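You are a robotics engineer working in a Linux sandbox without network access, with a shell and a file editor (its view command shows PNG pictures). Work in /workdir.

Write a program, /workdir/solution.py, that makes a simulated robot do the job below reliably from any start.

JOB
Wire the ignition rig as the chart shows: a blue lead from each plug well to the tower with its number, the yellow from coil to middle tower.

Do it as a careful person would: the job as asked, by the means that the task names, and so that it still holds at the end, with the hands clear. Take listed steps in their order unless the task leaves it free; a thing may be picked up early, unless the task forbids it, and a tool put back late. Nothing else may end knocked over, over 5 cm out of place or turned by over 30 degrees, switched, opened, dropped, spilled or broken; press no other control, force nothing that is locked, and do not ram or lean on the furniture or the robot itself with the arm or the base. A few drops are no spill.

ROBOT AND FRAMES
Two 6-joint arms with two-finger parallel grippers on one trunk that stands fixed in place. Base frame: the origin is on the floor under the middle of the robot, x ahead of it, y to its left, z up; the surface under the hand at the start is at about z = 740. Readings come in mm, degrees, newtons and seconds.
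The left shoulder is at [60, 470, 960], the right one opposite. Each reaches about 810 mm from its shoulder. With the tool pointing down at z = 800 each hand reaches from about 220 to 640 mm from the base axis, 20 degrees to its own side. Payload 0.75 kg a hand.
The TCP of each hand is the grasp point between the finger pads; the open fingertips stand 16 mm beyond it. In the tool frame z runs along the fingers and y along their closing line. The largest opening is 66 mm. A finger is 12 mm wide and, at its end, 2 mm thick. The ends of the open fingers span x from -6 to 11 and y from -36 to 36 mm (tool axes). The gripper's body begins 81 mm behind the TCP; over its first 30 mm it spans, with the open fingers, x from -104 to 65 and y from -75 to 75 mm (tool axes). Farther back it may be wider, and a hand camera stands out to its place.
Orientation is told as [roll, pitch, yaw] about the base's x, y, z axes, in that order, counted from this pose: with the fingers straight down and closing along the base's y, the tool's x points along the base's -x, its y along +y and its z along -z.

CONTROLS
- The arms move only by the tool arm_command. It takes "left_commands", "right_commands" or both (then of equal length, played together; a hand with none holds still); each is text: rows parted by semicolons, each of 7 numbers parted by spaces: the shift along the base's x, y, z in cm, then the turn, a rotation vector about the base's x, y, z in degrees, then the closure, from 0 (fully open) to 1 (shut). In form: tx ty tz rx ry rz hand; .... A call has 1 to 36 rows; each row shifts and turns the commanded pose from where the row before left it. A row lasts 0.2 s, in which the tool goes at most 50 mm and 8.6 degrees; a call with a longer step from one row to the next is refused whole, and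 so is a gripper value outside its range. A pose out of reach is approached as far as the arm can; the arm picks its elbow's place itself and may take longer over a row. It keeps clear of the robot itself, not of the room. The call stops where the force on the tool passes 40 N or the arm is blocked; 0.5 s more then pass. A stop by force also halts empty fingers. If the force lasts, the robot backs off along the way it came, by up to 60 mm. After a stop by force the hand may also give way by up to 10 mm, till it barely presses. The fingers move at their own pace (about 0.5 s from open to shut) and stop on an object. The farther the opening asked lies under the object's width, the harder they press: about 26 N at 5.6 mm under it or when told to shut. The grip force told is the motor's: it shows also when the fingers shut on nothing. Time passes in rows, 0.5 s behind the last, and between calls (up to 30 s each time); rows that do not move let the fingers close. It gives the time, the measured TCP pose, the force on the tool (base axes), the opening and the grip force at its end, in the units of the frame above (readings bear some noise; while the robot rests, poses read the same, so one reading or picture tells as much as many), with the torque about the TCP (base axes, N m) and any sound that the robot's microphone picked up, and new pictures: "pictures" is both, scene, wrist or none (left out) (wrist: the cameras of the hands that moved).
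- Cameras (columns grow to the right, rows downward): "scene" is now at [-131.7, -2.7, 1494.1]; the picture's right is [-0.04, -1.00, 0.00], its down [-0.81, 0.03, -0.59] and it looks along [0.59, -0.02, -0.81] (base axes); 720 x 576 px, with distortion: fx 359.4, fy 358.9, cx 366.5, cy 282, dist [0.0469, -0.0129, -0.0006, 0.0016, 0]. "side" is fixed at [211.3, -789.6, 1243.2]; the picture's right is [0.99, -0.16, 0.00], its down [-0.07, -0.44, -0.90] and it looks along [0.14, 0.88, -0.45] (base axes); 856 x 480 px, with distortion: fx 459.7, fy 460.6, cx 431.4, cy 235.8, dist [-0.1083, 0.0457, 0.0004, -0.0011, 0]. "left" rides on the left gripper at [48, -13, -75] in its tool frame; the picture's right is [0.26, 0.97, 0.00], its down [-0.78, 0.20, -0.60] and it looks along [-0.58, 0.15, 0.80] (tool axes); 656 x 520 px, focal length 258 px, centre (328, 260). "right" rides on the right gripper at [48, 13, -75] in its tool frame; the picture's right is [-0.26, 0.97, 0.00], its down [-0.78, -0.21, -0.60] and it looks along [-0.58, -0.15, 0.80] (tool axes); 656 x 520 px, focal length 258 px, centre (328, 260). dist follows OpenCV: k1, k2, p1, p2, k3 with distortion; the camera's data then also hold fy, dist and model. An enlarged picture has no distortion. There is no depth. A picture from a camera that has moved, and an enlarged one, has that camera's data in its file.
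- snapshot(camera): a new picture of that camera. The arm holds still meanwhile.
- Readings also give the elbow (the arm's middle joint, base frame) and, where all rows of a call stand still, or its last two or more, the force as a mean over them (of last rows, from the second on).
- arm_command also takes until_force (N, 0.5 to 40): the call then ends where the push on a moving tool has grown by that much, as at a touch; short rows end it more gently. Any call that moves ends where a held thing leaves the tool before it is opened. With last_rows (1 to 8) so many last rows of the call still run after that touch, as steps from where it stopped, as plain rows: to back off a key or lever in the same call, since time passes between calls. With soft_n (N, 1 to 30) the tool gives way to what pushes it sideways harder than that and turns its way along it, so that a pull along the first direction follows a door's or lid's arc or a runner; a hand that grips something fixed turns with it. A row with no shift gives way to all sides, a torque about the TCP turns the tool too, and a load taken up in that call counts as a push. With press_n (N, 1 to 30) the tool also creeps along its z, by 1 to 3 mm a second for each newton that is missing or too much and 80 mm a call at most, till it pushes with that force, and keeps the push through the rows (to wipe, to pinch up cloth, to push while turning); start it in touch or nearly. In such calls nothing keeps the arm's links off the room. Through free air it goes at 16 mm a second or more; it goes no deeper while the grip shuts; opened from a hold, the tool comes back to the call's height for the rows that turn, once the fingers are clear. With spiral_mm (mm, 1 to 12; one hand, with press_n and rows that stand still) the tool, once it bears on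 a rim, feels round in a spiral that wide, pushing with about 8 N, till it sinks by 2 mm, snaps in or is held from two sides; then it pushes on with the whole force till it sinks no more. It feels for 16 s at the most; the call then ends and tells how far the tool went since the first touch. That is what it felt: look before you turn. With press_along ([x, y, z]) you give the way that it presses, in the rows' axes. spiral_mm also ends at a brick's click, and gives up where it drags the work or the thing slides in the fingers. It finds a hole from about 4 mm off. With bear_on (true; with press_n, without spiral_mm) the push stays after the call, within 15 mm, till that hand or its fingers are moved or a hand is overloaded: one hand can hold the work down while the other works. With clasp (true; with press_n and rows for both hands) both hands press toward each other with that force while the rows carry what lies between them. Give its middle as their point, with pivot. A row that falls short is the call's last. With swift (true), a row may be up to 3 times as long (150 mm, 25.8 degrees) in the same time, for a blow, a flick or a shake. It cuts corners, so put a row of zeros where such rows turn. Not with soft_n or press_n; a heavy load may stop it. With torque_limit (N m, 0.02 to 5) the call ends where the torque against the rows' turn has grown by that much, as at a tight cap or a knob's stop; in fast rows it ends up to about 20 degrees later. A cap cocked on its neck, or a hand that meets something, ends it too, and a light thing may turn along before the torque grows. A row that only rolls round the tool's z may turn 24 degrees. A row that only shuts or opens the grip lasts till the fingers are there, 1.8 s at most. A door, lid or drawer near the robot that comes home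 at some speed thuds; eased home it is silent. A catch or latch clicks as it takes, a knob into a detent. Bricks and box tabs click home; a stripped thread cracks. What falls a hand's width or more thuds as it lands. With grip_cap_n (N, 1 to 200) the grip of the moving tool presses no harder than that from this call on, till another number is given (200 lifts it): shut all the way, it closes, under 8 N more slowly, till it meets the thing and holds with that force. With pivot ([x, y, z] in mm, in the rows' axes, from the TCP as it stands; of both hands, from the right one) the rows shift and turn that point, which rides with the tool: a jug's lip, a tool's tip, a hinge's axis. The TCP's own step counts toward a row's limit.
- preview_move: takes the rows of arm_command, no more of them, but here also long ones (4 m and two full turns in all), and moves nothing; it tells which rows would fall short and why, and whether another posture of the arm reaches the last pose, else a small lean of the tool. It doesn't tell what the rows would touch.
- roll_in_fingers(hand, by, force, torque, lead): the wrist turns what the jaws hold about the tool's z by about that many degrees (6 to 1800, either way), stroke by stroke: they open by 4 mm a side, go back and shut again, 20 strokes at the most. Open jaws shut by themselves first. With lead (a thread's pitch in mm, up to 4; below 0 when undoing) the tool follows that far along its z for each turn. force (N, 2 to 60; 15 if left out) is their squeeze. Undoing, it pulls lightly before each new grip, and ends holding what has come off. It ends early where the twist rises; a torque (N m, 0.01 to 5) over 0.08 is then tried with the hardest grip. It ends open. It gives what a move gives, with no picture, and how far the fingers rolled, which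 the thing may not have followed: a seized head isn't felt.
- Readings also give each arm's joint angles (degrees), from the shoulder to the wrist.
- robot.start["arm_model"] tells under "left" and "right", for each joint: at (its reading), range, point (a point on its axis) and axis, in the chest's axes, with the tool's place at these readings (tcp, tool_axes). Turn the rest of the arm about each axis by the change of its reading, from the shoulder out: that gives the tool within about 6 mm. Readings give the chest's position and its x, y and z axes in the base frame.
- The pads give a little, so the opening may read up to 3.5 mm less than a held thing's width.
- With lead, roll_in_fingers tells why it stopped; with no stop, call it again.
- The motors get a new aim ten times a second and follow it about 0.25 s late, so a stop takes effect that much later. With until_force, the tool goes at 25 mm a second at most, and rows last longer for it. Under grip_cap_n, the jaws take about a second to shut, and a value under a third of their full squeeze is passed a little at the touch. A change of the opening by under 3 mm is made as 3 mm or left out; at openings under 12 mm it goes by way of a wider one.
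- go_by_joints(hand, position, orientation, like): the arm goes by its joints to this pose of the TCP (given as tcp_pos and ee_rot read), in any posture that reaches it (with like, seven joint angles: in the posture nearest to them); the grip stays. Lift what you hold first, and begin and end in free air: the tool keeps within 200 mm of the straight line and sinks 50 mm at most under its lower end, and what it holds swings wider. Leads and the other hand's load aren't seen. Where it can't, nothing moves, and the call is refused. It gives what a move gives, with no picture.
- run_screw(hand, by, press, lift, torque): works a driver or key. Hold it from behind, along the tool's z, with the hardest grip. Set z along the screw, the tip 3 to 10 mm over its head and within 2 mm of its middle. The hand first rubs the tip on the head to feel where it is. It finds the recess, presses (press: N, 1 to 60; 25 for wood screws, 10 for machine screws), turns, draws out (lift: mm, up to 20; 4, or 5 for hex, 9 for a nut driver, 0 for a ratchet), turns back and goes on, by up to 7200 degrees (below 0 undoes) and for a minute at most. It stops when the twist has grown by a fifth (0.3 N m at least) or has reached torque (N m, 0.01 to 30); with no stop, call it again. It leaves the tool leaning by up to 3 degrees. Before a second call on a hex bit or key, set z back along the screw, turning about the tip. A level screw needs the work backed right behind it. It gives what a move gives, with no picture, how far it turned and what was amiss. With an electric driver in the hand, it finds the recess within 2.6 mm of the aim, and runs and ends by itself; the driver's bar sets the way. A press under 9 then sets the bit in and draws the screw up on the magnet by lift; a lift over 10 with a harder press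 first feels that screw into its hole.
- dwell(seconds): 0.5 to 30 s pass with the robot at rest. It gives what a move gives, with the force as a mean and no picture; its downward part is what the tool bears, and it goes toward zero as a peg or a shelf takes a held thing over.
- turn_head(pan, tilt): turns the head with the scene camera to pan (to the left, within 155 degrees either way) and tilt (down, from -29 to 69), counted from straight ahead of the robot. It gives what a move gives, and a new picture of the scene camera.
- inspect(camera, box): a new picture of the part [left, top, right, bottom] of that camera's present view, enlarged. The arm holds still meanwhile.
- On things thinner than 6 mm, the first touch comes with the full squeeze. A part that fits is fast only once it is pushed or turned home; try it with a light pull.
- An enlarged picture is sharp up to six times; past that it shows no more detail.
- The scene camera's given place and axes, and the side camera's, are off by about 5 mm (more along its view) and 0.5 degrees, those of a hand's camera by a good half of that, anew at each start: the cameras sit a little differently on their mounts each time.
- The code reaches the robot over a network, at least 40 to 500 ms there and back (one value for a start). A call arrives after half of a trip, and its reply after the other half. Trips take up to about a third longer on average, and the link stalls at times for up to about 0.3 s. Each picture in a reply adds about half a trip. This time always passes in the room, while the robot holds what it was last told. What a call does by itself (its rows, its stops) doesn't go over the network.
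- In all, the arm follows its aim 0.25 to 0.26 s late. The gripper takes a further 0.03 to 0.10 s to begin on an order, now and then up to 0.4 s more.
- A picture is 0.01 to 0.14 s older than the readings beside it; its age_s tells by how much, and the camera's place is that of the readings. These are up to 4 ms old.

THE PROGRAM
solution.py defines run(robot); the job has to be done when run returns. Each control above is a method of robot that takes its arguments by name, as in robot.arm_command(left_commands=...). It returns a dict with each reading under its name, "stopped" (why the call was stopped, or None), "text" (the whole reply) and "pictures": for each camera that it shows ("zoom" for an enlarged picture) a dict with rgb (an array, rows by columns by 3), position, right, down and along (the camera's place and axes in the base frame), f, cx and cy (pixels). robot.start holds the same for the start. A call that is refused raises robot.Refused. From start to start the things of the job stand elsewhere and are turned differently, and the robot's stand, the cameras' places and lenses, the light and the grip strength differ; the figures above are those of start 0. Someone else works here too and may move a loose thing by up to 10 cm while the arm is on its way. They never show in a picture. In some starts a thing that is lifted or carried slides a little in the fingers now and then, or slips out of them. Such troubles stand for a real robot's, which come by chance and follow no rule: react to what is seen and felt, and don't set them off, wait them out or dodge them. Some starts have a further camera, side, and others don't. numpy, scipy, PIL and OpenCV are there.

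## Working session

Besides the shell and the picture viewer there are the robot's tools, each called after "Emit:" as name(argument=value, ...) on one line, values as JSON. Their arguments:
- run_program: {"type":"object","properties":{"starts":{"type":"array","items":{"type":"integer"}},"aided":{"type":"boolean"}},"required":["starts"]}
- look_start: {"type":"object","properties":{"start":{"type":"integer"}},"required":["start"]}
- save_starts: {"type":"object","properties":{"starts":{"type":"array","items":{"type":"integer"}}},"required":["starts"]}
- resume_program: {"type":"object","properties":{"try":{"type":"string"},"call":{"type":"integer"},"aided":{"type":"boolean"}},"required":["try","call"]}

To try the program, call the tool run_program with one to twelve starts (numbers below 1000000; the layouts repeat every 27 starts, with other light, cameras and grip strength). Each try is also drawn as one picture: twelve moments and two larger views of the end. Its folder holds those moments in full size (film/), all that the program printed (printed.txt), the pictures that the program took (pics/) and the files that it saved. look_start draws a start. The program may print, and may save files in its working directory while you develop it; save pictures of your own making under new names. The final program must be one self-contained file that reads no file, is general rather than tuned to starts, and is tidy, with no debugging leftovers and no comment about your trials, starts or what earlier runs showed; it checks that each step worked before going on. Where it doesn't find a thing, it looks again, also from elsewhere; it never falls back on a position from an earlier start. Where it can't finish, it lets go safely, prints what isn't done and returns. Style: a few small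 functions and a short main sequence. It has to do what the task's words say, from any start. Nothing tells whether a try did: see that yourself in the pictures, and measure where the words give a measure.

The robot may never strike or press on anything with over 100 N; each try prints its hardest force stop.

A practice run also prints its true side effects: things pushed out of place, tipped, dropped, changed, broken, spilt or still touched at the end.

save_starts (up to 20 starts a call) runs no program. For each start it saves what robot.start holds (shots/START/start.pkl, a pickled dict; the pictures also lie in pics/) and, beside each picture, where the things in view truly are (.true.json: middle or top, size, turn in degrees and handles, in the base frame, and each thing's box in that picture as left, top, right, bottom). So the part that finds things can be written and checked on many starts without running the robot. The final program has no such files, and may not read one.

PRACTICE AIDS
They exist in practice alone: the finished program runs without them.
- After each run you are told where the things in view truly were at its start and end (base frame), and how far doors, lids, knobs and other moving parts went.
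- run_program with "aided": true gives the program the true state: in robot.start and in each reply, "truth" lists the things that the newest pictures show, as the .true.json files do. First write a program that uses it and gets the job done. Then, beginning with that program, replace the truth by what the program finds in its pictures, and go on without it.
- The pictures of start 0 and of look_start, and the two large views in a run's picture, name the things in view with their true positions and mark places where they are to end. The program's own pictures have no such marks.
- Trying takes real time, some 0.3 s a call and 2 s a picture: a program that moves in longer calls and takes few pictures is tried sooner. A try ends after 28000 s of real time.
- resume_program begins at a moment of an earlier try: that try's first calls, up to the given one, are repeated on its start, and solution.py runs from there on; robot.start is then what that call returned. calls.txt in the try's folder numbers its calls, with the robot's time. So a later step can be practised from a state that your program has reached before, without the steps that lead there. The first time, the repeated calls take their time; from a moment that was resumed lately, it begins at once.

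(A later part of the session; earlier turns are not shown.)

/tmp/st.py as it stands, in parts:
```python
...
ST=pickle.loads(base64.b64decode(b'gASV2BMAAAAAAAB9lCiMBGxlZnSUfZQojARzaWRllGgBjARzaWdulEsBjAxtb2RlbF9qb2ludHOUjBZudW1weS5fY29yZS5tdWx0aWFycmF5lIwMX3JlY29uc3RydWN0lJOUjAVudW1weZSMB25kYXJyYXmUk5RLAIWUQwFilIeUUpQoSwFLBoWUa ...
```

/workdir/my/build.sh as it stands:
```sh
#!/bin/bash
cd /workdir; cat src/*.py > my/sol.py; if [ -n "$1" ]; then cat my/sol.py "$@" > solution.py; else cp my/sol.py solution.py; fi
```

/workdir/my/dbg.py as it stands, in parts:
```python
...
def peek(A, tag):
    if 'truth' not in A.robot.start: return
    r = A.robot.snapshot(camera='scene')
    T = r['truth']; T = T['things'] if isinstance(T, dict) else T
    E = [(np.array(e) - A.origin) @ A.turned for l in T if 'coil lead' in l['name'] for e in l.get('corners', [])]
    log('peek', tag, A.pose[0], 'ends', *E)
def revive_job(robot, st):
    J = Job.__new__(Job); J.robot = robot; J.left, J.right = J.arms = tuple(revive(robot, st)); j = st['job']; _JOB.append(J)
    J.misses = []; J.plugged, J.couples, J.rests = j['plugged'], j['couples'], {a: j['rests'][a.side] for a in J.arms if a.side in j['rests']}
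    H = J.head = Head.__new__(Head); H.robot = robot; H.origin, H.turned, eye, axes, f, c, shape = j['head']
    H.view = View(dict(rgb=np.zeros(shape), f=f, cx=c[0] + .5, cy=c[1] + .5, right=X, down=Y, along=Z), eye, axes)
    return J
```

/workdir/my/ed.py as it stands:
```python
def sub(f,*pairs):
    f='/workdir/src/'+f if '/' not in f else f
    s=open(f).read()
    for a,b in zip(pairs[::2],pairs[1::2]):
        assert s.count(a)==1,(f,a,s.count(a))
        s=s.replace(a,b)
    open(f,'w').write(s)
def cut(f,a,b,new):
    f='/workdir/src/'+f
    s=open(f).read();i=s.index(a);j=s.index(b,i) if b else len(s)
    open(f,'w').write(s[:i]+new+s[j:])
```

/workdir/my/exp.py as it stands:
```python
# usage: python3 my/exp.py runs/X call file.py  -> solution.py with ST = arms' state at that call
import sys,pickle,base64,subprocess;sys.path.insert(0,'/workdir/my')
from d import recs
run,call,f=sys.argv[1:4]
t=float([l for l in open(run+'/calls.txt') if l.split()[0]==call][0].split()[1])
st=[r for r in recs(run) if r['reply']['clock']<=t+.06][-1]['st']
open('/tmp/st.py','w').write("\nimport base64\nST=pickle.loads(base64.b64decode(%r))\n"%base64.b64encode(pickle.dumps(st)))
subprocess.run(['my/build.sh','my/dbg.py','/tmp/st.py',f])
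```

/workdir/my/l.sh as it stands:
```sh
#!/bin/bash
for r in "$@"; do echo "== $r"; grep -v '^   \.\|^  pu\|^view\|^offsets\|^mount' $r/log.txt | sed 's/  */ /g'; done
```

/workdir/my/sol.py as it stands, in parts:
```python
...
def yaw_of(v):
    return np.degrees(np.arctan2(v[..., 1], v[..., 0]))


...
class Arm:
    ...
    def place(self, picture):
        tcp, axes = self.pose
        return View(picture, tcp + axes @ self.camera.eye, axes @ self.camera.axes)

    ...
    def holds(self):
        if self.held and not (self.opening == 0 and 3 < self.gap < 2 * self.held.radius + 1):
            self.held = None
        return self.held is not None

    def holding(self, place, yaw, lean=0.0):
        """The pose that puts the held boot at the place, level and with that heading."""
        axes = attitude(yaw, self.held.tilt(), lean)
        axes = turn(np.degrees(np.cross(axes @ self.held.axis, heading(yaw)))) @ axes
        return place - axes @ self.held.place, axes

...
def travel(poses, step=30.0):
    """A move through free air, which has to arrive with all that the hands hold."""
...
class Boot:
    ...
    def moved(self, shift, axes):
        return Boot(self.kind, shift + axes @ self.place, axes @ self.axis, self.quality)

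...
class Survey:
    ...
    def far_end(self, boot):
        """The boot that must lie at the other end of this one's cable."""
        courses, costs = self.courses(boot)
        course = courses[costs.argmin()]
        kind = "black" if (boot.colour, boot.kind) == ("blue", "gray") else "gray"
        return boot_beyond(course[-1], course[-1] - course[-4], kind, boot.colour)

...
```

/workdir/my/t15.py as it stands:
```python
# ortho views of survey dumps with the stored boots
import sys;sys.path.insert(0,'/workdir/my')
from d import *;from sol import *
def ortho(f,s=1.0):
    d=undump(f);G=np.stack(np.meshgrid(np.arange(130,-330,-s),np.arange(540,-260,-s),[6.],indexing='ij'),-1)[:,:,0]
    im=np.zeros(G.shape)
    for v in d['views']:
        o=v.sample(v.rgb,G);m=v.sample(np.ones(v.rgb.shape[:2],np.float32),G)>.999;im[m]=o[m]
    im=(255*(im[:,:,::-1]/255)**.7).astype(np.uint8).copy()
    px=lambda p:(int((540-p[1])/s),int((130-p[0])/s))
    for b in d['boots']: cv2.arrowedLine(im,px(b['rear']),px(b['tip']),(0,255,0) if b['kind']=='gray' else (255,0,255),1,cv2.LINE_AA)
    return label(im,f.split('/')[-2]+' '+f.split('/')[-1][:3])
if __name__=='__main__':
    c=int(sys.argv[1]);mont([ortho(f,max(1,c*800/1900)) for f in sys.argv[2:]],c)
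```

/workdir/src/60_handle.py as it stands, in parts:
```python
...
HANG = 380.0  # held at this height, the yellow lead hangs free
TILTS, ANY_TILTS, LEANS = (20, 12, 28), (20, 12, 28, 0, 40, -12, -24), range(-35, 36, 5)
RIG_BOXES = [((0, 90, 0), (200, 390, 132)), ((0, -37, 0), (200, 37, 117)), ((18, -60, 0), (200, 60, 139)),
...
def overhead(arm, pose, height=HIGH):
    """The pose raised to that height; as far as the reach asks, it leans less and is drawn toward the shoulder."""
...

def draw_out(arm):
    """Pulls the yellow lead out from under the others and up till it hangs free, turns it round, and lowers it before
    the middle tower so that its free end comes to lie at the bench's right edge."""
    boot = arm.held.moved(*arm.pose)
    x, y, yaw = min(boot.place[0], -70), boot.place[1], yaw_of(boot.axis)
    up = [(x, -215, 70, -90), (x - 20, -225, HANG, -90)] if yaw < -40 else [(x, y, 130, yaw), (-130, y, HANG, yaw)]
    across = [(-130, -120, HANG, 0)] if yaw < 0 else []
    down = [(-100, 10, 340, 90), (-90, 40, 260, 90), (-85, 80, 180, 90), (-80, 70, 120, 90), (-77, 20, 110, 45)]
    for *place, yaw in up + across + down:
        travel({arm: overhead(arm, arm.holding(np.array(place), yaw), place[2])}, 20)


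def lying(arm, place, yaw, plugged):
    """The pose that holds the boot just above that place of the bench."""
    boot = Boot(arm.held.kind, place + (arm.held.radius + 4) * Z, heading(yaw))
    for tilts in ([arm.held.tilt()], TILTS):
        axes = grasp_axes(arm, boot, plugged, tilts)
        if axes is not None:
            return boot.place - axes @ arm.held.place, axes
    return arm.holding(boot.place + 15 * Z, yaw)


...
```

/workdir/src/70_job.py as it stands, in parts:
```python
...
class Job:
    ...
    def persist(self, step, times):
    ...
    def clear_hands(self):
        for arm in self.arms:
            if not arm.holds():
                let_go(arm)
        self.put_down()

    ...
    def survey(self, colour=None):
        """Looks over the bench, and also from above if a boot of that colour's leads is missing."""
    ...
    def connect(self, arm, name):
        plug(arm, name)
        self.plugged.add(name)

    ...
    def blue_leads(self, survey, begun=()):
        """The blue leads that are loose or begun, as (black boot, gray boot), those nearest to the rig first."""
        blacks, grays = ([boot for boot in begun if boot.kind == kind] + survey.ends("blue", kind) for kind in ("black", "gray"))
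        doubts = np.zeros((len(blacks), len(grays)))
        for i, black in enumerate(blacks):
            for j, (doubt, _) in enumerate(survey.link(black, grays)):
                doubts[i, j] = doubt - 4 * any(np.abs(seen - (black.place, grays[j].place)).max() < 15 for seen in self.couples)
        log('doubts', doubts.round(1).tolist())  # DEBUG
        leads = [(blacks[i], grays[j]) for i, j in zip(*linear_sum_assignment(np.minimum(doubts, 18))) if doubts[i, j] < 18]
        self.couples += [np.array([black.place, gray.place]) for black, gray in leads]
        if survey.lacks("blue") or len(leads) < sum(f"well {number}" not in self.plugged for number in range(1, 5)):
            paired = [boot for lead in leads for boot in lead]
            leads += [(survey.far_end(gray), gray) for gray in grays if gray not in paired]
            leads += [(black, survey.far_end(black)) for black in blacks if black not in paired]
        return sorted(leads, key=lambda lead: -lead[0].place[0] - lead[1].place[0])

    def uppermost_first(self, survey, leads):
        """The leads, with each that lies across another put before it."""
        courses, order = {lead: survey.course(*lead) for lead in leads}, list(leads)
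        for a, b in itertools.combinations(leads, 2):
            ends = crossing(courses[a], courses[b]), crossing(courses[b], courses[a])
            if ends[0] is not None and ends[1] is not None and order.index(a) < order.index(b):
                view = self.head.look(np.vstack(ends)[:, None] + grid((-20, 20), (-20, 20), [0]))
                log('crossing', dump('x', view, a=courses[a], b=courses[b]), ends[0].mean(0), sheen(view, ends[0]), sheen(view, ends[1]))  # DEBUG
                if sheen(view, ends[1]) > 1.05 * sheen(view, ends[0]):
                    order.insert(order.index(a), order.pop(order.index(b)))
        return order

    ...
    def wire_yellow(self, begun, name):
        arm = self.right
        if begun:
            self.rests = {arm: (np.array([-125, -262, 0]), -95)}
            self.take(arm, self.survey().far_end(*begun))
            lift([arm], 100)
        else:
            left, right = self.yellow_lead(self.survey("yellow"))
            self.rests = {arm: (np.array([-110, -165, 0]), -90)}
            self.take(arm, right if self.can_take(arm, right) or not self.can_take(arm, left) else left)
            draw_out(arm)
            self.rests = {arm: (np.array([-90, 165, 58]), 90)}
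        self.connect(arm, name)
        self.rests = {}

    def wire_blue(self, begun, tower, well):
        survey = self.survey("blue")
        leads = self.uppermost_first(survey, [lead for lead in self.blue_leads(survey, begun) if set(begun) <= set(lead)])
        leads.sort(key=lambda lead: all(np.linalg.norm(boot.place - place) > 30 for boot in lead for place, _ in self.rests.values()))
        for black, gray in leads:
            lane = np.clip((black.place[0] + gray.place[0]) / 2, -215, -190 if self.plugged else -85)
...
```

```bash
cd /workdir && cat > /tmp/p.py <<'E'
import sys;sys.path.insert(0,'my')
from ed import *
sub('70_job.py','> 1.05 * sheen','> 1.4 * sheen')
cut('60_handle.py','def draw_out(arm):','def lying(','''def guide(arm, waypoints):
    """Carries the held boot through the (x, y, z, yaw)."""
    for *place, yaw in waypoints:
        travel({arm: overhead(arm, arm.holding(np.array(place), yaw), place[2])}, 20)


def draw_out(arm):
    """Pulls the yellow lead out from under the others and up till it hangs free, turns it round, and lowers it before
    the middle tower so that its free end comes to lie at the bench's right edge."""
    boot = arm.held.moved(*arm.pose)
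    x, y, yaw = min(boot.place[0], -70), boot.place[1], yaw_of(boot.axis)
    up = [(x, -215, 70, -90), (x - 20, -225, HANG, -90)] if yaw < -40 else [(x, y, 130, yaw), (-130, y, HANG, yaw)]
    across = [(-130, -120, HANG, 0)] if yaw < 0 else []
    guide(arm, up + across + LOWERING + [(-80, 70, 120, 90), (-77, 20, 110, 45)])


def draw_in(arm):
    """Lifts the yellow lead's free end steeply back onto the bench; dragged, its boot would catch on the edge."""
    guide(arm, [(-75, -15, 150, 0), (-100, -130, 280, 0), (-120, -120, HANG, 0)] + LOWERING)


''')
sub('60_handle.py','''TILTS, ANY_TILTS''','''LOWERING = [(-100, 10, 340, 90), (-90, 40, 260, 90), (-85, 80, 180, 90)]  # lays its free end out to the right
TILTS, ANY_TILTS''')
sub('70_job.py','''        self.connect(arm, name)
        self.rests = {}
''','''        try:
            self.connect(arm, name)
        except Failed:
            if arm.holds() and not begun:
                draw_in(arm)
            raise
        self.rests = {}
''')
E
python3 /tmp/p.py; cat > my/e31.py <<'E'
def run(robot):
    J = revive_job(robot, ST); A = J.right
    draw_in(A); peek(A, 'in'); J.clear_hands(); peek(A, 'laid')
    J.persist(J.wire_next, 9)
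    J.survey('blue')
    print(J.plugged)
E
python3 my/exp.py runs/028_start17 254 my/e31.py
```

```text
(no output)
```

Emit:
resume_program(try="028_start17", call=254, aided=true)

```text
start 17: the program ran to its end; ended at 1041 s after 474 calls; force stops 1, the hardest at 40 N; side effects: none; picture: runs/031_start17/film.png
truly, at the start (base frame, mm): ignition lead middle [242.0, -54.0, 745.0]; plug boot middle [227.0, 200.0, 749.0], turned -172.0 degrees; tower boot middle [253.0, -304.0, 748.0], turned 4.0 degrees; ignition lead middle [299.0, 90.0, 745.0]; plug boot middle [328.0, 343.0, 749.0], turned 177.0 degrees; tower boot middle [260.0, -157.0, 748.0], turned -9.0 degrees; ignition lead middle [279.0, 18.0, 747.0]; plug boot middle [231.0, 268.0, 749.0], turned 12.0 degrees; tower boot middle [316.0, -229.0, 748.0], turned -172.0 degrees; ignition lead middle [411.0, -37.0, 745.0]; plug boot middle [380.0, 216.0, 749.0], turned -169.0 degrees; tower boot middle [445.0, -284.0, 748.0], turned 7.0 degrees; coil lead middle [390.0, -90.0, 745.0]; tower boot middle [378.0, 79.0, 748.0], turned -175.0 degrees; tower boot middle [401.0, -259.0, 748.0], turned 2.0 degrees; flange nut middle [385.0, 380.0, 746.0], turned -90.0 degrees
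truly, at the end (base frame, mm): ignition lead middle [378.0, 57.0, 800.0]; plug boot middle [486.0, 220.0, 802.0], turned 89.0 degrees; tower boot middle [480.0, -98.0, 844.0], turned -99.0 degrees; ignition lead middle [351.0, -63.0, 778.0]; plug boot middle [486.0, 10.0, 802.0], turned 77.0 degrees; tower boot middle [480.0, -151.0, 792.0], turned -88.0 degrees; ignition lead middle [335.0, 23.0, 775.0]; plug boot middle [282.0, 265.0, 751.0], turned 31.0 degrees; tower boot middle [314.0, -205.0, 763.0], turned 108.0 degrees; ignition lead middle [364.0, 24.0, 768.0]; plug boot middle [486.0, 150.0, 802.0], turned -85.0 degrees; tower boot middle [480.0, -99.0, 791.0], turned 99.0 degrees; coil lead middle [391.0, -176.0, 796.0]; tower boot middle [480.0, -124.0, 818.0], turned -91.0 degrees; tower boot middle [480.0, -244.0, 802.0], turned -92.0 degrees; flange nut middle [385.0, 430.0, 746.0], turned -90.0 degrees
Setback: a boot sits badly in the fingers.
Setback: a boot doesn't lie where it seemed to.
Setback: a boot doesn't lie where it seemed to.
Setback: a hand was stopped on its way.
Setback: a boot doesn't lie where it seemed to.
{'coil', 'tower 1', 'tower middle', 'well 2', 'well 1', 'tower 2', 'well 4', 'tower 4'}
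```

```bash
cd /workdir && head -14 runs/031_start17/log.txt | sed 's/  */ /g' | cut -c1-130;  my/l.sh runs/031_start17 | grep -v "^doubts\|^held\|^SNAP" | cut -c1-170; python3 my/t15.py 3 $(ls runs/031_start17/*survey.pkl | tail -9)
```

```text
 . 396.0 r [-64.6 -14.2 149. ] lag [-0.2 0.4 0.6 0.8 -0.3 -0.6] F [-4.8 -6.8 -2. ] gap 15.40 
 . 398.8 r [ -89.9 -122.6 286.4] lag [-0.4 -1.9 2.9 -0.9 -1.3 -0.9] F [4.2 3.4 0.8] gap 15.40 
 . 400.5 r [-113.3 -119.4 383.7] lag [ 0.1 -0.5 -0.4 -0.1 0.3 0.2] F [-1.6 -1.9 -3.3] gap 15.40 
 . 404.1 r [-120.3 -3.4 332.7] lag [ 0.4 -0.2 0.2 -0.9 -0.7 0. ] F [-5.2 -8.1 -4.7] gap 15.40 
 . 405.9 r [-100.8 34.4 249.9] lag [ 0.2 -0. -0.7 0. -0.5 0.3] F [-5.2 -5.9 -1.9] gap 15.40 
 . 407.7 r [-105.2 64.7 170.6] lag [-0.1 -0.4 1. 0.3 -0.5 0. ] F [-0.6 -0.2 1. ] gap 15.40 
peek in [-105.2 64.7 170.6] ends [-99.8 33.1 162. ] [-99.8 33.1 162. ] [ -95.1 -166.9 100. ] [ -64.1 -169.8 51. ]
 . 409.1 l [-171. 538. 261.9] lag [ 0.2 1. -0.2 -0.2 -0.1 0.1] F [0.2 1. 2.2] gap 27.50 
 . 410.6 l [-169.6 538.4 309.8] lag [ 0.2 -0.8 -0. 0. 0.1 0.2] F [ 0. -1.1 -3.7] gap 27.50 
 . 411.6 l [-169.5 538.4 310.3] lag [ 0.1 -1.1 -0.3 0. 0. 0.1] F [-0.3 -0.9 -2.7] gap 27.50 
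 . 412.8 l [-168.6 537.6 265.6] lag [ 0.1 0.4 1. 0. -1.1 0.3] F [ 0.9 -0.2 1.4] gap 27.50 
 . 414.9 r [-92.6 163. 112. ] lag [-0.1 -0.5 0. 0.4 -0.1 -0.5] F [0.3 1. 0.6] gap 15.40 
 . 415.9 r [-90.6 166.9 106.6] lag [-0.1 -0.4 0.3 0.1 -0. 0.1] F [0.2 2.3 1.8] gap 15.40 
 . 417.0 r [-92.7 165.2 77.9] lag [-0.1 0.1 -0.1 -0.2 0.5 -0.1] F [0.5 1.3 4.1] gap 15.40 
== runs/031_start17
peek in [-105.2 64.7 170.6] ends [-99.8 33.1 162. ] [-99.8 33.1 162. ] [ -95.1 -166.9 100. ] [ -64.1 -169.8 51. ]
peek laid [-155.6 -296.3 277.8] ends [-87.3 146.1 58.9] [-87.3 146.1 58.9] [ -63.2 -130.8 25. ] [ -63.2 -130.8 25. ]
survey 1 2 yg(-62,174)106 bb(-265,313)95 bg(-254,-174)-90 yg(-59,-150)-99 bg(-78,-108)-59
take 2 right gray [ -68.2 -150. 14.2] off [-8.5 0.1 6.1] yaw -85 pitch -18 q 0.38 [0.0, -0.03, -1.0]
sight 3 tower middle held [ 4.2 -0.9 7.4] tilt 16 dtip [ 0.5 -0.2 -4.3] 0.33 socket [-0.2 -0.8 -0.5] 0.23 gap 15.40
sight 4 tower middle held [ 4. -0.9 7.6] tilt 16 dtip [-0.2 -0. 0.1] 0.33 socket [ 0.3 -0.7 -0.4] 0.23 gap 15.40
check 5
survey 5 2 bb(-265,313)94 bg(-253,-174)-91 bg(-76,-89)-47
take 6 right gray [-133.5 -260.4 -2. ] off [12.4 -2.7 -1.1] yaw -89 pitch -17 q 0.38 [0.0, -0.05, -1.0]
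sight 7 coil held [ 3.9 -0.9 9.8] tilt 20 dtip [ 0. -0.6 1.2] 0.35 socket [-0.2 -0.8 0.3] 0.19 gap 15.10
check 6
survey 8 4 bg(-76,-89)-47 bb(-265,313)94 bg(-254,-174)-91
take 9 left black [-268. 312.7 14.4] off [ -2.8 -13.2 6.4] yaw 98 pitch 1 q 0.40 [-0.21, 0.33, -0.92]
take 10 right gray [-80.1 -88.8 9.5] off [-3.1 0.6 1.3] yaw -47 pitch 1 q 0.42 [0.3, -0.2, -0.93]
sight 11 tower 1 held [ 3.2 -0.8 9.9] tilt -12 dtip [ -1.5 -0.4 -20.4] 0.32 socket [ 0.1 8.8 -2.8] 0.23 gap 15.40
TROUBLE a boot sits badly in the fingers
EVENT 666.6 {'heard': 'thud'}
survey 12 4 bb(-187,395)86 bg(-261,-91)-97 bg(-116,-129)-55
crossing 13 [-207.7 181.9 7. ] 128 132
take 14 left black [-189.3 393.1 12.5] off [-2.1 -2.6 4. ] yaw 88 pitch 1 q 0.44 [0.01, 0.36, -0.93]
take 15 right gray [-265.9 -88.2 9.8] off [-4.2 3. 0.8] yaw -98 pitch 1 q 0.38 [-0.12, -0.21, -0.97]
EVENT 722.4 {'right hand out of reach, approached as far as the arm can': "row 1 (row 1: the arm would meet the robot's body; short by 5.0 mm and 0.0 degrees)"}
sight 16 tower 1 held [ 8.3 -0.9 15.2] tilt 13 dtip [ 0.5 -1.1 0.2] 0.36 socket [ 0.4 -1.1 -0.4] 0.21 gap 15.40
sight 17 well 1 held [ 2.3 0.9 10. ] tilt 20 dtip [0.3 1.5 0.3] 0.34 socket [ 0.7 1.5 -1.6] 0.20 gap 17.40
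check 8
survey 18 4 bg(-135,-130)-74
take 19 left black [-77.6 350.2 24.1] off [ 4. 23.6 16.1] yaw 55 pitch -30 q 0.21 None
TROUBLE a boot doesn't lie where it seemed to
survey 20 4 bg(-136,-130)-74
take 21 left black [-87.1 322.9 5.5] off [-5. -3.1 -2.5] yaw 52 pitch -15 q 0.15 None
TROUBLE a boot doesn't lie where it seemed to
survey 22 4 bg(-136,-130)-75
tug right (array([-205., -186., 0.]), -90)
take 23 right gray [-144.9 -123.6 15.4] off [-8.7 6.7 7. ] yaw -66 pitch -20 q 0.38 [0.0, -0.0, -1.0]
check 8
survey 24 2 bb(-162,270)120 bg(-205,-176)-85
take 25 left black [-173.6 269. 17.9] off [-11.2 -2. 9.5] yaw 104 pitch -15 q 0.25 [-0.02, 0.09, -1.0]
take 26 right gray [-208.7 -175.3 10.1] off [-2.8 1.1 1.7] yaw -85 pitch -1 q 0.40 [0.03, -0.32, -0.95]
EVENT 970.0 {'stopped': 'stopped in row 7 (right hand): the force on the tool passed its limit at 40 N (the readings are from after the stop); the commanded pose is now t
TROUBLE a hand was stopped on its way
survey 27 2 bb(-180,374)101 bg(-158,-95)-130
take 28 left black [-184.7 371.4 16.4] off [-4.6 -3.3 8. ] yaw 99 pitch -7 q 0.45 [-0.04, 0.22, -0.98]
take 29 right gray [-170.6 -111.8 15.6] off [-12.4 -16.5 7.2] yaw -115 pitch -14 q 0.13 None
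TROUBLE a boot doesn't lie where it seemed to
survey 30 2 bb(-206,381)111 bg(-166,-83)-137
```

View /workdir/my/a.png

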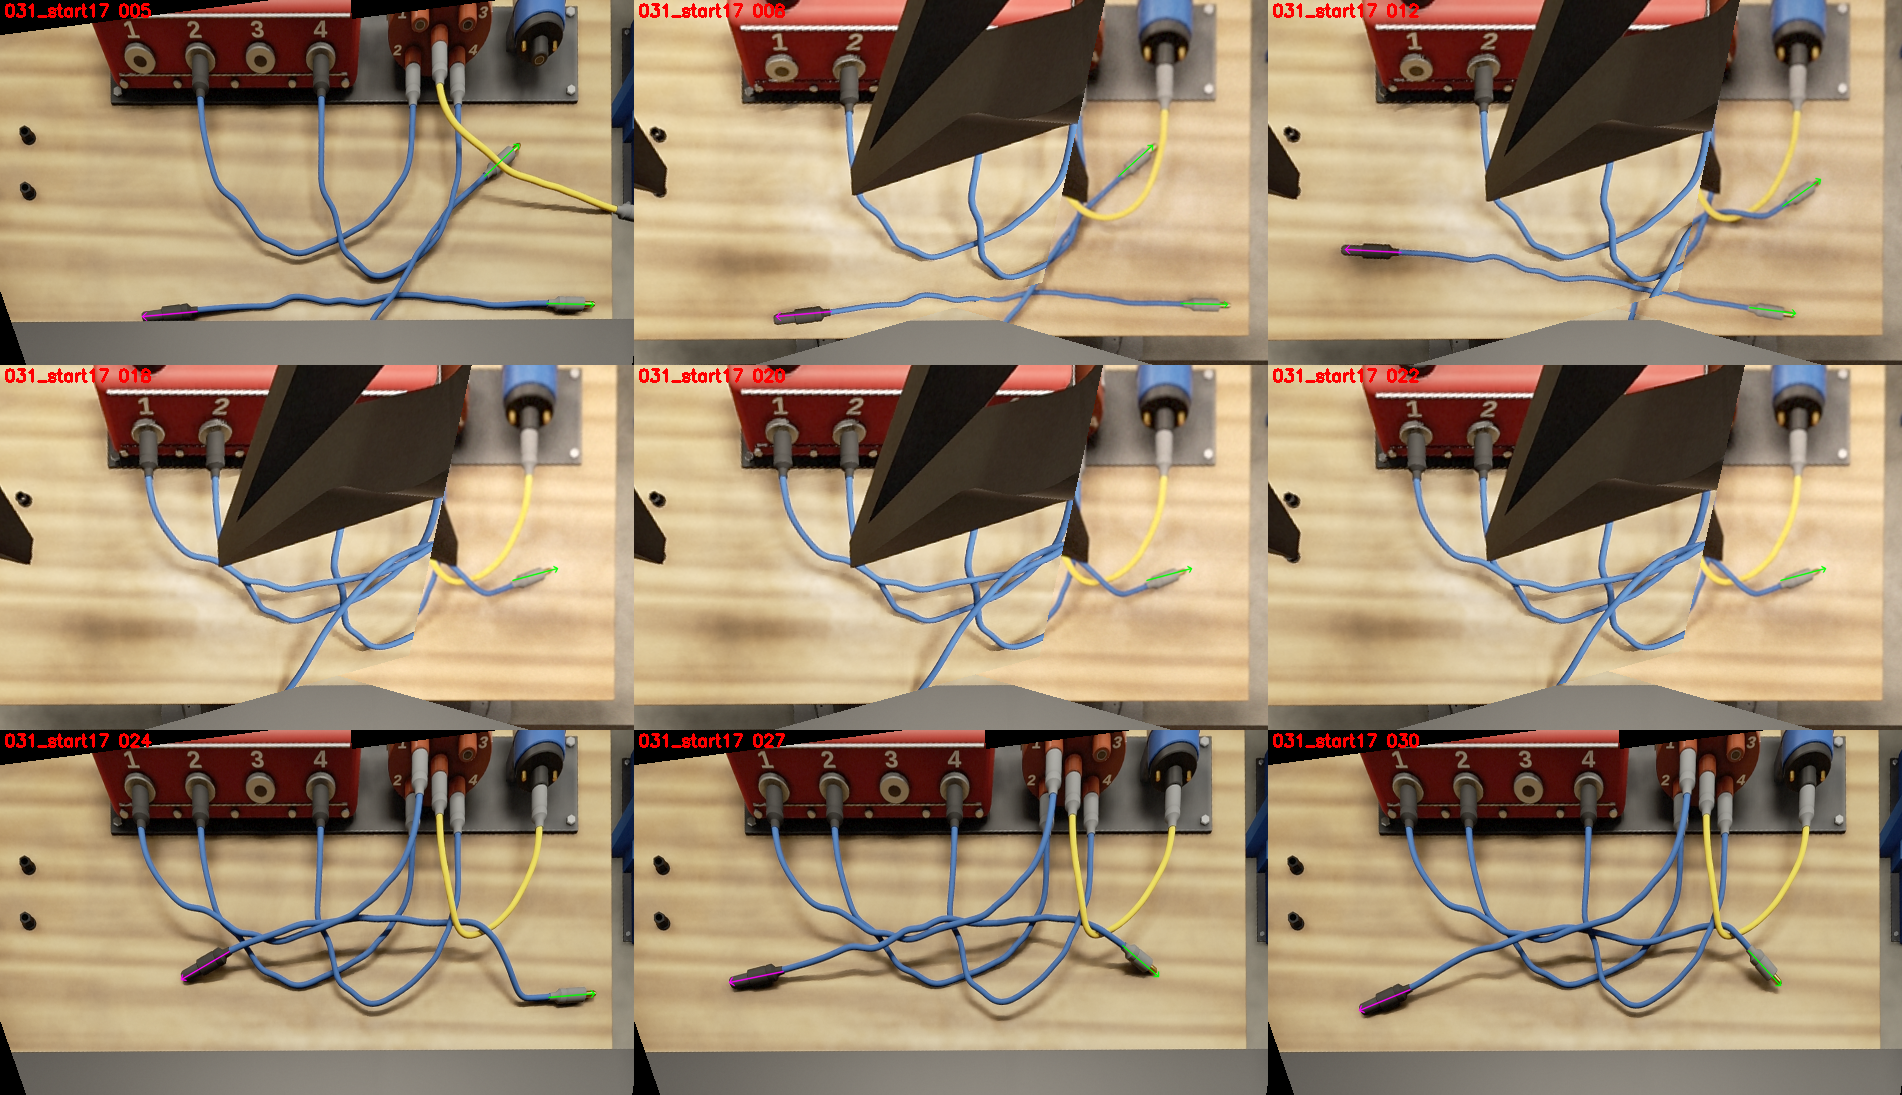

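```bash
cd /workdir && cat > /tmp/p.py <<'E'
import sys;sys.path.insert(0,'my')
from ed import *
sub('70_job.py','''            leads += [(survey.far_end(gray), gray) for gray in grays if gray not in paired]
            leads += [(black, survey.far_end(black)) for black in blacks if black not in paired]
''','''            for boot in (boot for boot in blacks + grays if boot not in paired):
                end = survey.far_end(boot)
                if all(np.linalg.norm(end.place - other.place) > 32 for other in paired):
                    leads.append((boot, end) if boot in blacks else (end, boot))
''')
E
python3 /tmp/p.py; my/build.sh my/dbg.py
```

```text
(no output)
```

Emit:
run_program(starts=[20,21,22,23,24,25,26,98])

```text
start 20: the program ran to its end; ended at 808 s after 598 calls; force stops 0; side effects: none; picture: runs/032_start20/film.png
truly, at the start (base frame, mm): ignition lead middle [234.0, 66.0, 745.0]; plug boot middle [224.0, 320.0, 749.0], turned -174.0 degrees; tower boot middle [244.0, -184.0, 748.0], turned 2.0 degrees; ignition lead middle [291.0, 14.0, 745.0]; plug boot middle [286.0, 269.0, 749.0], turned -175.0 degrees; tower boot middle [296.0, -236.0, 748.0], turned 0.0 degrees; ignition lead middle [456.0, 16.0, 745.0]; plug boot middle [442.0, 271.0, 749.0], turned -173.0 degrees; tower boot middle [468.0, -233.0, 748.0], turned 2.0 degrees; ignition lead middle [369.0, -31.0, 745.0]; plug boot middle [379.0, 224.0, 749.0], turned -179.0 degrees; tower boot middle [358.0, -280.0, 748.0], turned -3.0 degrees; coil lead middle [423.0, -14.0, 745.0]; tower boot middle [431.0, 155.0, 748.0], turned -3.0 degrees; tower boot middle [415.0, -184.0, 748.0], turned 177.0 degrees; flange nut middle [385.0, 380.0, 746.0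], turned -90.0 degrees
truly, at the end (base frame, mm): ignition lead middle [358.0, -36.0, 808.0]; plug boot middle [486.0, 80.0, 802.0], turned -93.0 degrees; tower boot middle [480.0, -151.0, 844.0], turned -92.0 degrees; ignition lead middle [378.0, 60.0, 802.0]; plug boot middle [486.0, 220.0, 802.0], turned -39.0 degrees; tower boot middle [480.0, -98.0, 844.0], turned 115.0 degrees; ignition lead middle [362.0, 27.0, 777.0]; plug boot middle [486.0, 150.0, 802.0], turned 91.0 degrees; tower boot middle [480.0, -99.0, 792.0], turned 92.0 degrees; ignition lead middle [352.0, -69.0, 774.0]; plug boot middle [486.0, 10.0, 802.0], turned -93.0 degrees; tower boot middle [480.0, -151.0, 792.0], turned -91.0 degrees; coil lead middle [390.0, -185.0, 803.0]; tower boot middle [480.0, -245.0, 802.0], turned 92.0 degrees; tower boot middle [480.0, -125.0, 818.0], turned -93.0 degrees; large tappet middle [260.0, 485.0, 754.0], turned -90.0 degrees
All five leads are plugged in.

start 21: the program ran to its end; ended at 1145 s after 732 calls; force stops 1, the hardest at 40 N; side effects: none; picture: runs/032_start21/film.png
truly, at the start (base frame, mm): ignition lead middle [249.0, -27.0, 745.0]; plug boot middle [240.0, 228.0, 749.0], turned -174.0 degrees; tower boot middle [258.0, -277.0, 748.0], turned 1.0 degrees; ignition lead middle [294.0, -83.0, 745.0]; plug boot middle [290.0, 172.0, 749.0], turned -176.0 degrees; tower boot middle [297.0, -332.0, 748.0], turned 0.0 degrees; ignition lead middle [336.0, -120.0, 745.0]; plug boot middle [336.0, 135.0, 749.0], turned -176.0 degrees; tower boot middle [336.0, -370.0, 748.0], turned -1.0 degrees; ignition lead middle [437.0, -138.0, 748.0]; plug boot middle [484.0, 111.0, 749.0], turned 173.0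 degrees; tower boot middle [421.0, -386.0, 748.0], turned 0.0 degrees; coil lead middle [430.0, -144.0, 750.0]; tower boot middle [452.0, 24.0, 748.0], turned 176.0 degrees; tower boot middle [399.0, -311.0, 749.0], turned -15.0 degrees; flange nut middle [385.0, 280.0, 746.0], turned -90.0 degrees
truly, at the end (base frame, mm): ignition lead middle [358.0, -136.0, 808.0]; plug boot middle [486.0, -20.0, 802.0], turned -91.0 degrees; tower boot middle [480.0, -251.0, 844.0], turned -91.0 degrees; ignition lead middle [378.0, -42.0, 802.0]; plug boot middle [486.0, 120.0, 802.0], turned -90.0 degrees; tower boot middle [480.0, -199.0, 844.0], turned -178.0 degrees; ignition lead middle [352.0, -170.0, 774.0]; plug boot middle [486.0, -90.0, 802.0], turned -89.0 degrees; tower boot middle [480.0, -251.0, 792.0], turned -103.0 degrees; ignition lead middle [362.0, -72.0, 774.0]; plug boot middle [486.0, 50.0, 802.0], turned -85.0 degrees; tower boot middle [480.0, -199.0, 792.0], turned -95.0 degrees; coil lead middle [388.0, -285.0, 807.0]; tower boot middle [480.0, -345.0, 802.0], turned 90.0 degrees; tower boot middle [480.0, -224.0, 818.0], turned 89.0 degrees; camshaft middle [351.0, 529.0, 774.0], turned -90.0 degrees
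Setback: a boot sits badly in the fingers.
All five leads are plugged in.

start 22: the program ran to its end; ended at 730 s after 606 calls; force stops 0; side effects: none; picture: runs/032_start22/film.png
truly, at the start (base frame, mm): ignition lead middle [242.0, -24.0, 745.0]; plug boot middle [232.0, 230.0, 749.0], turned -174.0 degrees; tower boot middle [252.0, -274.0, 748.0], turned 2.0 degrees; ignition lead middle [294.0, 34.0, 745.0]; plug boot middle [292.0, 289.0, 749.0], turned -176.0 degrees; tower boot middle [295.0, -216.0, 748.0], turned 0.0 degrees; ignition lead middle [336.0, -22.0, 745.0]; plug boot middle [331.0, 233.0, 749.0], turned -175.0 degrees; tower boot middle [340.0, -271.0, 748.0], turned 0.0 degrees; ignition lead middle [415.0, -23.0, 745.0]; plug boot middle [409.0, 232.0, 749.0], turned -175.0 degrees; tower boot middle [421.0, -272.0, 748.0], turned 1.0 degrees; coil lead middle [448.0, -25.0, 745.0]; tower boot middle [454.0, 145.0, 748.0], turned -2.0 degrees; tower boot middle [443.0, -194.0, 748.0], turned 178.0 degrees; flange nut middle [385.0, 380.0, 746.0], turned -90.0 degrees
truly, at the end (base frame, mm): ignition lead middle [358.0, -36.0, 808.0]; plug boot middle [486.0, 80.0, 802.0], turned -91.0 degrees; tower boot middle [480.0, -151.0, 844.0], turned -92.0 degrees; ignition lead middle [378.0, 59.0, 802.0]; plug boot middle [486.0, 220.0, 802.0], turned 86.0 degrees; tower boot middle [480.0, -99.0, 844.0], turned -105.0 degrees; ignition lead middle [352.0, -68.0, 773.0]; plug boot middle [486.0, 10.0, 802.0], turned 8.0 degrees; tower boot middle [480.0, -151.0, 792.0], turned 171.0 degrees; ignition lead middle [361.0, 26.0, 774.0]; plug boot middle [486.0, 150.0, 802.0], turned -86.0 degrees;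 tower boot middle [480.0, -99.0, 792.0], turned -96.0 degrees; coil lead middle [390.0, -185.0, 803.0]; tower boot middle [480.0, -245.0, 802.0], turned 94.0 degrees; tower boot middle [480.0, -125.0, 818.0], turned -92.0 degrees; flange nut middle [385.0, 430.0, 746.0], turned -90.0 degrees
All five leads are plugged in.

start 23: the program ran to its end; ended at 844 s after 642 calls; force stops 0; side effects: none; picture: runs/032_start23/film.png
truly, at the start (base frame, mm): ignition lead middle [253.0, -38.0, 745.0]; plug boot middle [249.0, 217.0, 749.0], turned -175.0 degrees; tower boot middle [257.0, -288.0, 748.0], turned 0.0 degrees; ignition lead middle [291.0, -5.0, 745.0]; plug boot middle [291.0, 250.0, 749.0], turned -176.0 degrees; tower boot middle [291.0, -254.0, 748.0], turned -1.0 degrees; ignition lead middle [330.0, -34.0, 745.0]; plug boot middle [332.0, 221.0, 749.0], turned -177.0 degrees; tower boot middle [327.0, -284.0, 748.0], turned -1.0 degrees; ignition lead middle [396.0, -60.0, 745.0]; plug boot middle [385.0, 195.0, 749.0], turned -176.0 degrees; tower boot middle [409.0, -309.0, 748.0], turned 5.0 degrees; coil lead middle [435.0, 38.0, 745.0]; tower boot middle [451.0, 206.0, 748.0], turned -6.0 degrees; tower boot middle [430.0, -132.0, 748.0], turned -180.0 degrees; flange nut middle [385.0, 380.0, 746.0], turned -90.0 degrees
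truly, at the end (base frame, mm): ignition lead middle [358.0, -35.0, 808.0]; plug boot middle [486.0, 80.0, 802.0], turned -95.0 degrees; tower boot middle [480.0, -151.0, 844.0], turned -92.0 degrees; ignition lead middle [379.0, 60.0, 801.0]; plug boot middle [486.0, 220.0, 802.0], turned 72.0 degrees; tower boot middle [480.0, -99.0, 844.0], turned -139.0 degrees; ignition lead middle [352.0, -71.0, 772.0]; plug boot middle [486.0, 10.0, 802.0], turned -85.0 degrees; tower boot middle [480.0, -151.0, 791.0], turned -98.0 degrees; ignition lead middle [362.0, 27.0, 773.0]; plug boot middle [486.0, 150.0, 802.0], turned -86.0 degrees; tower boot middle [480.0, -99.0, 792.0], turned -98.0 degrees; coil lead middle [389.0, -185.0, 802.0]; tower boot middle [480.0, -125.0, 818.0], turned -90.0 degrees; tower boot middle [480.0, -245.0, 802.0], turned -90.0 degrees; flange nut middle [385.0, 430.0, 746.0], turned -90.0 degrees
Setback: a boot sits badly in the fingers.
Setback: a hand was stopped on its way.
All five leads are plugged in.

start 24: the program ran to its end; ended at 821 s after 663 calls; force stops 0; side effects: none; picture: runs/032_start24/film.png
truly, at the start (base frame, mm): ignition lead middle [249.0, -12.0, 745.0]; plug boot middle [244.0, 243.0, 749.0], turned -175.0 degrees; tower boot middle [254.0, -261.0, 748.0], turned 1.0 degrees; ignition lead middle [289.0, -59.0, 745.0]; plug boot middle [281.0, 196.0, 749.0], turned -174.0 degrees; tower boot middle [297.0, -308.0, 748.0], turned 1.0 degrees; ignition lead middle [327.0, 28.0, 745.0]; plug boot middle [316.0, 283.0, 749.0], turned -174.0 degrees; tower boot middle [338.0, -221.0, 748.0], turned 2.0 degrees; ignition lead middle [398.0, -62.0, 745.0]; plug boot middle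 [367.0, 192.0, 749.0], turned -169.0 degrees; tower boot middle [428.0, -309.0, 748.0], turned 6.0 degrees; coil lead middle [456.0, 22.0, 745.0]; tower boot middle [459.0, 192.0, 748.0], turned -1.0 degrees; tower boot middle [453.0, -147.0, 748.0], turned 179.0 degrees; flange nut middle [385.0, 380.0, 746.0], turned -90.0 degrees
truly, at the end (base frame, mm): ignition lead middle [358.0, -35.0, 808.0]; plug boot middle [486.0, 80.0, 802.0], turned -85.0 degrees; tower boot middle [480.0, -151.0, 844.0], turned -92.0 degrees; ignition lead middle [378.0, 60.0, 801.0]; plug boot middle [486.0, 220.0, 802.0], turned -86.0 degrees; tower boot middle [480.0, -99.0, 844.0], turned -97.0 degrees; ignition lead middle [352.0, -68.0, 774.0]; plug boot middle [486.0, 10.0, 802.0], turned 82.0 degrees; tower boot middle [480.0, -151.0, 792.0], turned 165.0 degrees; ignition lead middle [362.0, 27.0, 775.0]; plug boot middle [486.0, 150.0, 802.0], turned -81.0 degrees; tower boot middle [480.0, -99.0, 792.0], turned -105.0 degrees; coil lead middle [389.0, -185.0, 804.0]; tower boot middle [480.0, -245.0, 802.0], turned 90.0 degrees; tower boot middle [480.0, -125.0, 818.0], turned 90.0 degrees; flange nut middle [385.0, 430.0, 746.0], turned -90.0 degrees
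Setback: the fingers have missed a boot.
All five leads are plugged in.

start 25: the program ran to its end; ended at 663 s after 443 calls; force stops 0; side effects: none; picture: runs/032_start25/film.png
truly, at the start (base frame, mm): ignition lead middle [232.0, -7.0, 745.0]; plug boot middle [224.0, 248.0, 749.0], turned -174.0 degrees; tower boot middle [241.0, -257.0, 748.0], turned 1.0 degrees; ignition lead middle [283.0, 1.0, 745.0]; plug boot middle [277.0, 256.0, 749.0], turned -175.0 degrees; tower boot middle [289.0, -249.0, 748.0], turned 1.0 degrees; ignition lead middle [326.0, -29.0, 745.0]; plug boot middle [315.0, 226.0, 749.0], turned -174.0 degrees; tower boot middle [336.0, -278.0, 748.0], turned 2.0 degrees; ignition lead middle [412.0, -17.0, 745.0]; plug boot middle [440.0, 236.0, 749.0], turned 175.0 degrees; tower boot middle [383.0, -265.0, 748.0], turned -7.0 degrees; coil lead middle [424.0, -111.0, 748.0]; tower boot middle [406.0, 57.0, 749.0], turned 6.0 degrees; tower boot middle [425.0, -281.0, 748.0], turned 180.0 degrees; flange nut middle [385.0, 380.0, 746.0], turned -90.0 degrees
truly, at the end (base frame, mm): ignition lead middle [232.0, -7.0, 745.0]; plug boot middle [224.0, 248.0, 749.0], turned -178.0 degrees; tower boot middle [241.0, -257.0, 748.0], turned 2.0 degrees; ignition lead middle [283.0, 1.0, 745.0]; plug boot middle [277.0, 256.0, 749.0], turned -179.0 degrees; tower boot middle [289.0, -249.0, 748.0], turned 1.0 degrees; ignition lead middle [353.0, -66.0, 772.0]; plug boot middle [486.0, 10.0, 802.0], turned -39.0 degrees; tower boot middle [480.0, -151.0, 792.0], turned -100.0 degrees; ignition lead middle [363.0, 26.0, 771.0]; plug boot middle [486.0, 150.0, 802.0], turned 89.0 degrees; tower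 boot middle [480.0, -99.0, 792.0], turned 111.0 degrees; coil lead middle [384.0, -108.0, 752.0]; tower boot middle [274.0, 20.0, 764.0], turned 43.0 degrees; tower boot middle [478.0, -248.0, 749.0], turned -149.0 degrees; large tappet middle [260.0, 485.0, 754.0], turned -90.0 degrees
Setback: a boot doesn't lie where it seemed to.
Setback: a boot doesn't lie where it seemed to.
Setback: a boot lies out of reach.
Setback: a boot lies out of reach.
Setback: a boot lies out of reach.
Setback: a boot lies out of reach.
Setback: a boot lies out of reach.
Setback: a boot lies out of reach.
Setback: a boot lies out of reach.
Setback: a boot lies out of reach.
Setback: a boot lies out of reach.
Setback: a boot lies out of reach.
Setback: a boot lies out of reach.
Setback: a boot lies out of reach.
Setback: a boot lies out of reach.
Setback: a boot lies out of reach.
Setback: a boot lies out of reach.
Setback: a boot lies out of reach.
Setback: a boot lies out of reach.
Setback: a boot lies out of reach.
Setback: a boot lies out of reach.
Setback: a boot lies out of reach.
Not plugged: well 1, well 3, tower 1, tower 3, tower middle, coil

start 26: the program ran to its end; ended at 872 s after 578 calls; force stops 0; side effects: none; picture: runs/032_start26/film.png
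truly, at the start (base frame, mm): ignition lead middle [244.0, 44.0, 745.0]; plug boot middle [230.0, 299.0, 749.0], turned -173.0 degrees; tower boot middle [258.0, -205.0, 748.0], turned 3.0 degrees; ignition lead middle [347.0, 70.0, 745.0]; plug boot middle [338.0, 325.0, 749.0], turned -174.0 degrees; tower boot middle [355.0, -179.0, 748.0], turned 1.0 degrees; ignition lead middle [314.0, -55.0, 745.0]; plug boot middle [312.0, 200.0, 749.0], turned -176.0 degrees; tower boot middle [315.0, -305.0, 748.0], turned 0.0 degrees; ignition lead middle [399.0, -24.0, 745.0]; plug boot middle [397.0, 231.0, 749.0], turned -176.0 degrees; tower boot middle [401.0, -273.0, 748.0], turned 0.0 degrees; coil lead middle [459.0, 14.0, 745.0]; tower boot middle [450.0, 183.0, 748.0], turned 3.0 degrees; tower boot middle [468.0, -155.0, 748.0], turned -177.0 degrees; flange nut middle [385.0, 380.0, 746.0], turned -90.0 degrees
truly, at the end (base frame, mm): ignition lead middle [358.0, -35.0, 808.0]; plug boot middle [486.0, 80.0, 802.0], turned -94.0 degrees; tower boot middle [480.0, -151.0, 844.0], turned -93.0 degrees; ignition lead middle [352.0, -69.0, 774.0]; plug boot middle [486.0, 10.0, 802.0], turned -88.0 degrees; tower boot middle [480.0, -151.0, 792.0], turned 136.0 degrees; ignition lead middle [378.0, 59.0, 802.0]; plug boot middle [486.0, 220.0, 802.0], turned -87.0 degrees; tower boot middle [480.0, -99.0, 844.0], turned -106.0 degrees; ignition lead middle [362.0, 27.0, 776.0]; plug boot middle [486.0, 150.0, 802.0], turned 51.0 degrees; tower boot middle [480.0, -99.0, 792.0], turned -144.0 degrees; coil lead middle [390.0, -185.0, 802.0]; tower boot middle [480.0, -245.0, 802.0], turned 90.0 degrees; tower boot middle [480.0, -125.0, 818.0], turned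 -93.0 degrees; large tappet middle [260.0, 485.0, 754.0], turned -90.0 degrees
All five leads are plugged in.

start 98: the program ran to its end; ended at 715 s after 603 calls; force stops 0; side effects: none; picture: runs/032_start98/film.png
truly, at the start (base frame, mm): ignition lead middle [242.0, -54.0, 745.0]; plug boot middle [227.0, 200.0, 749.0], turned -172.0 degrees; tower boot middle [253.0, -304.0, 748.0], turned 4.0 degrees; ignition lead middle [299.0, 90.0, 745.0]; plug boot middle [328.0, 343.0, 749.0], turned 177.0 degrees; tower boot middle [260.0, -157.0, 748.0], turned -9.0 degrees; ignition lead middle [279.0, 18.0, 747.0]; plug boot middle [231.0, 268.0, 749.0], turned 12.0 degrees; tower boot middle [316.0, -229.0, 748.0], turned -172.0 degrees; ignition lead middle [411.0, -37.0, 745.0]; plug boot middle [380.0, 216.0, 749.0], turned -169.0 degrees; tower boot middle [445.0, -284.0, 748.0], turned 7.0 degrees; coil lead middle [390.0, -90.0, 745.0]; tower boot middle [378.0, 79.0, 748.0], turned -175.0 degrees; tower boot middle [401.0, -259.0, 748.0], turned 2.0 degrees; flange nut middle [385.0, 380.0, 746.0], turned -90.0 degrees
truly, at the end (base frame, mm): ignition lead middle [358.0, -35.0, 808.0]; plug boot middle [486.0, 80.0, 802.0], turned -93.0 degrees; tower boot middle [480.0, -151.0, 844.0], turned -93.0 degrees; ignition lead middle [378.0, 59.0, 802.0]; plug boot middle [486.0, 220.0, 802.0], turned -35.0 degrees; tower boot middle [480.0, -99.0, 844.0], turned 124.0 degrees; ignition lead middle [352.0, -69.0, 774.0]; plug boot middle [486.0, 10.0, 802.0], turned -89.0 degrees; tower boot middle [480.0, -151.0, 792.0], turned -90.0 degrees; ignition lead middle [362.0, 27.0, 776.0]; plug boot middle [486.0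, 150.0, 802.0], turned 75.0 degrees; tower boot middle [480.0, -99.0, 792.0], turned 93.0 degrees; coil lead middle [390.0, -186.0, 802.0]; tower boot middle [480.0, -245.0, 802.0], turned 92.0 degrees; tower boot middle [480.0, -125.0, 818.0], turned -98.0 degrees; flange nut middle [385.0, 430.0, 746.0], turned -90.0 degrees
All five leads are plugged in.
```

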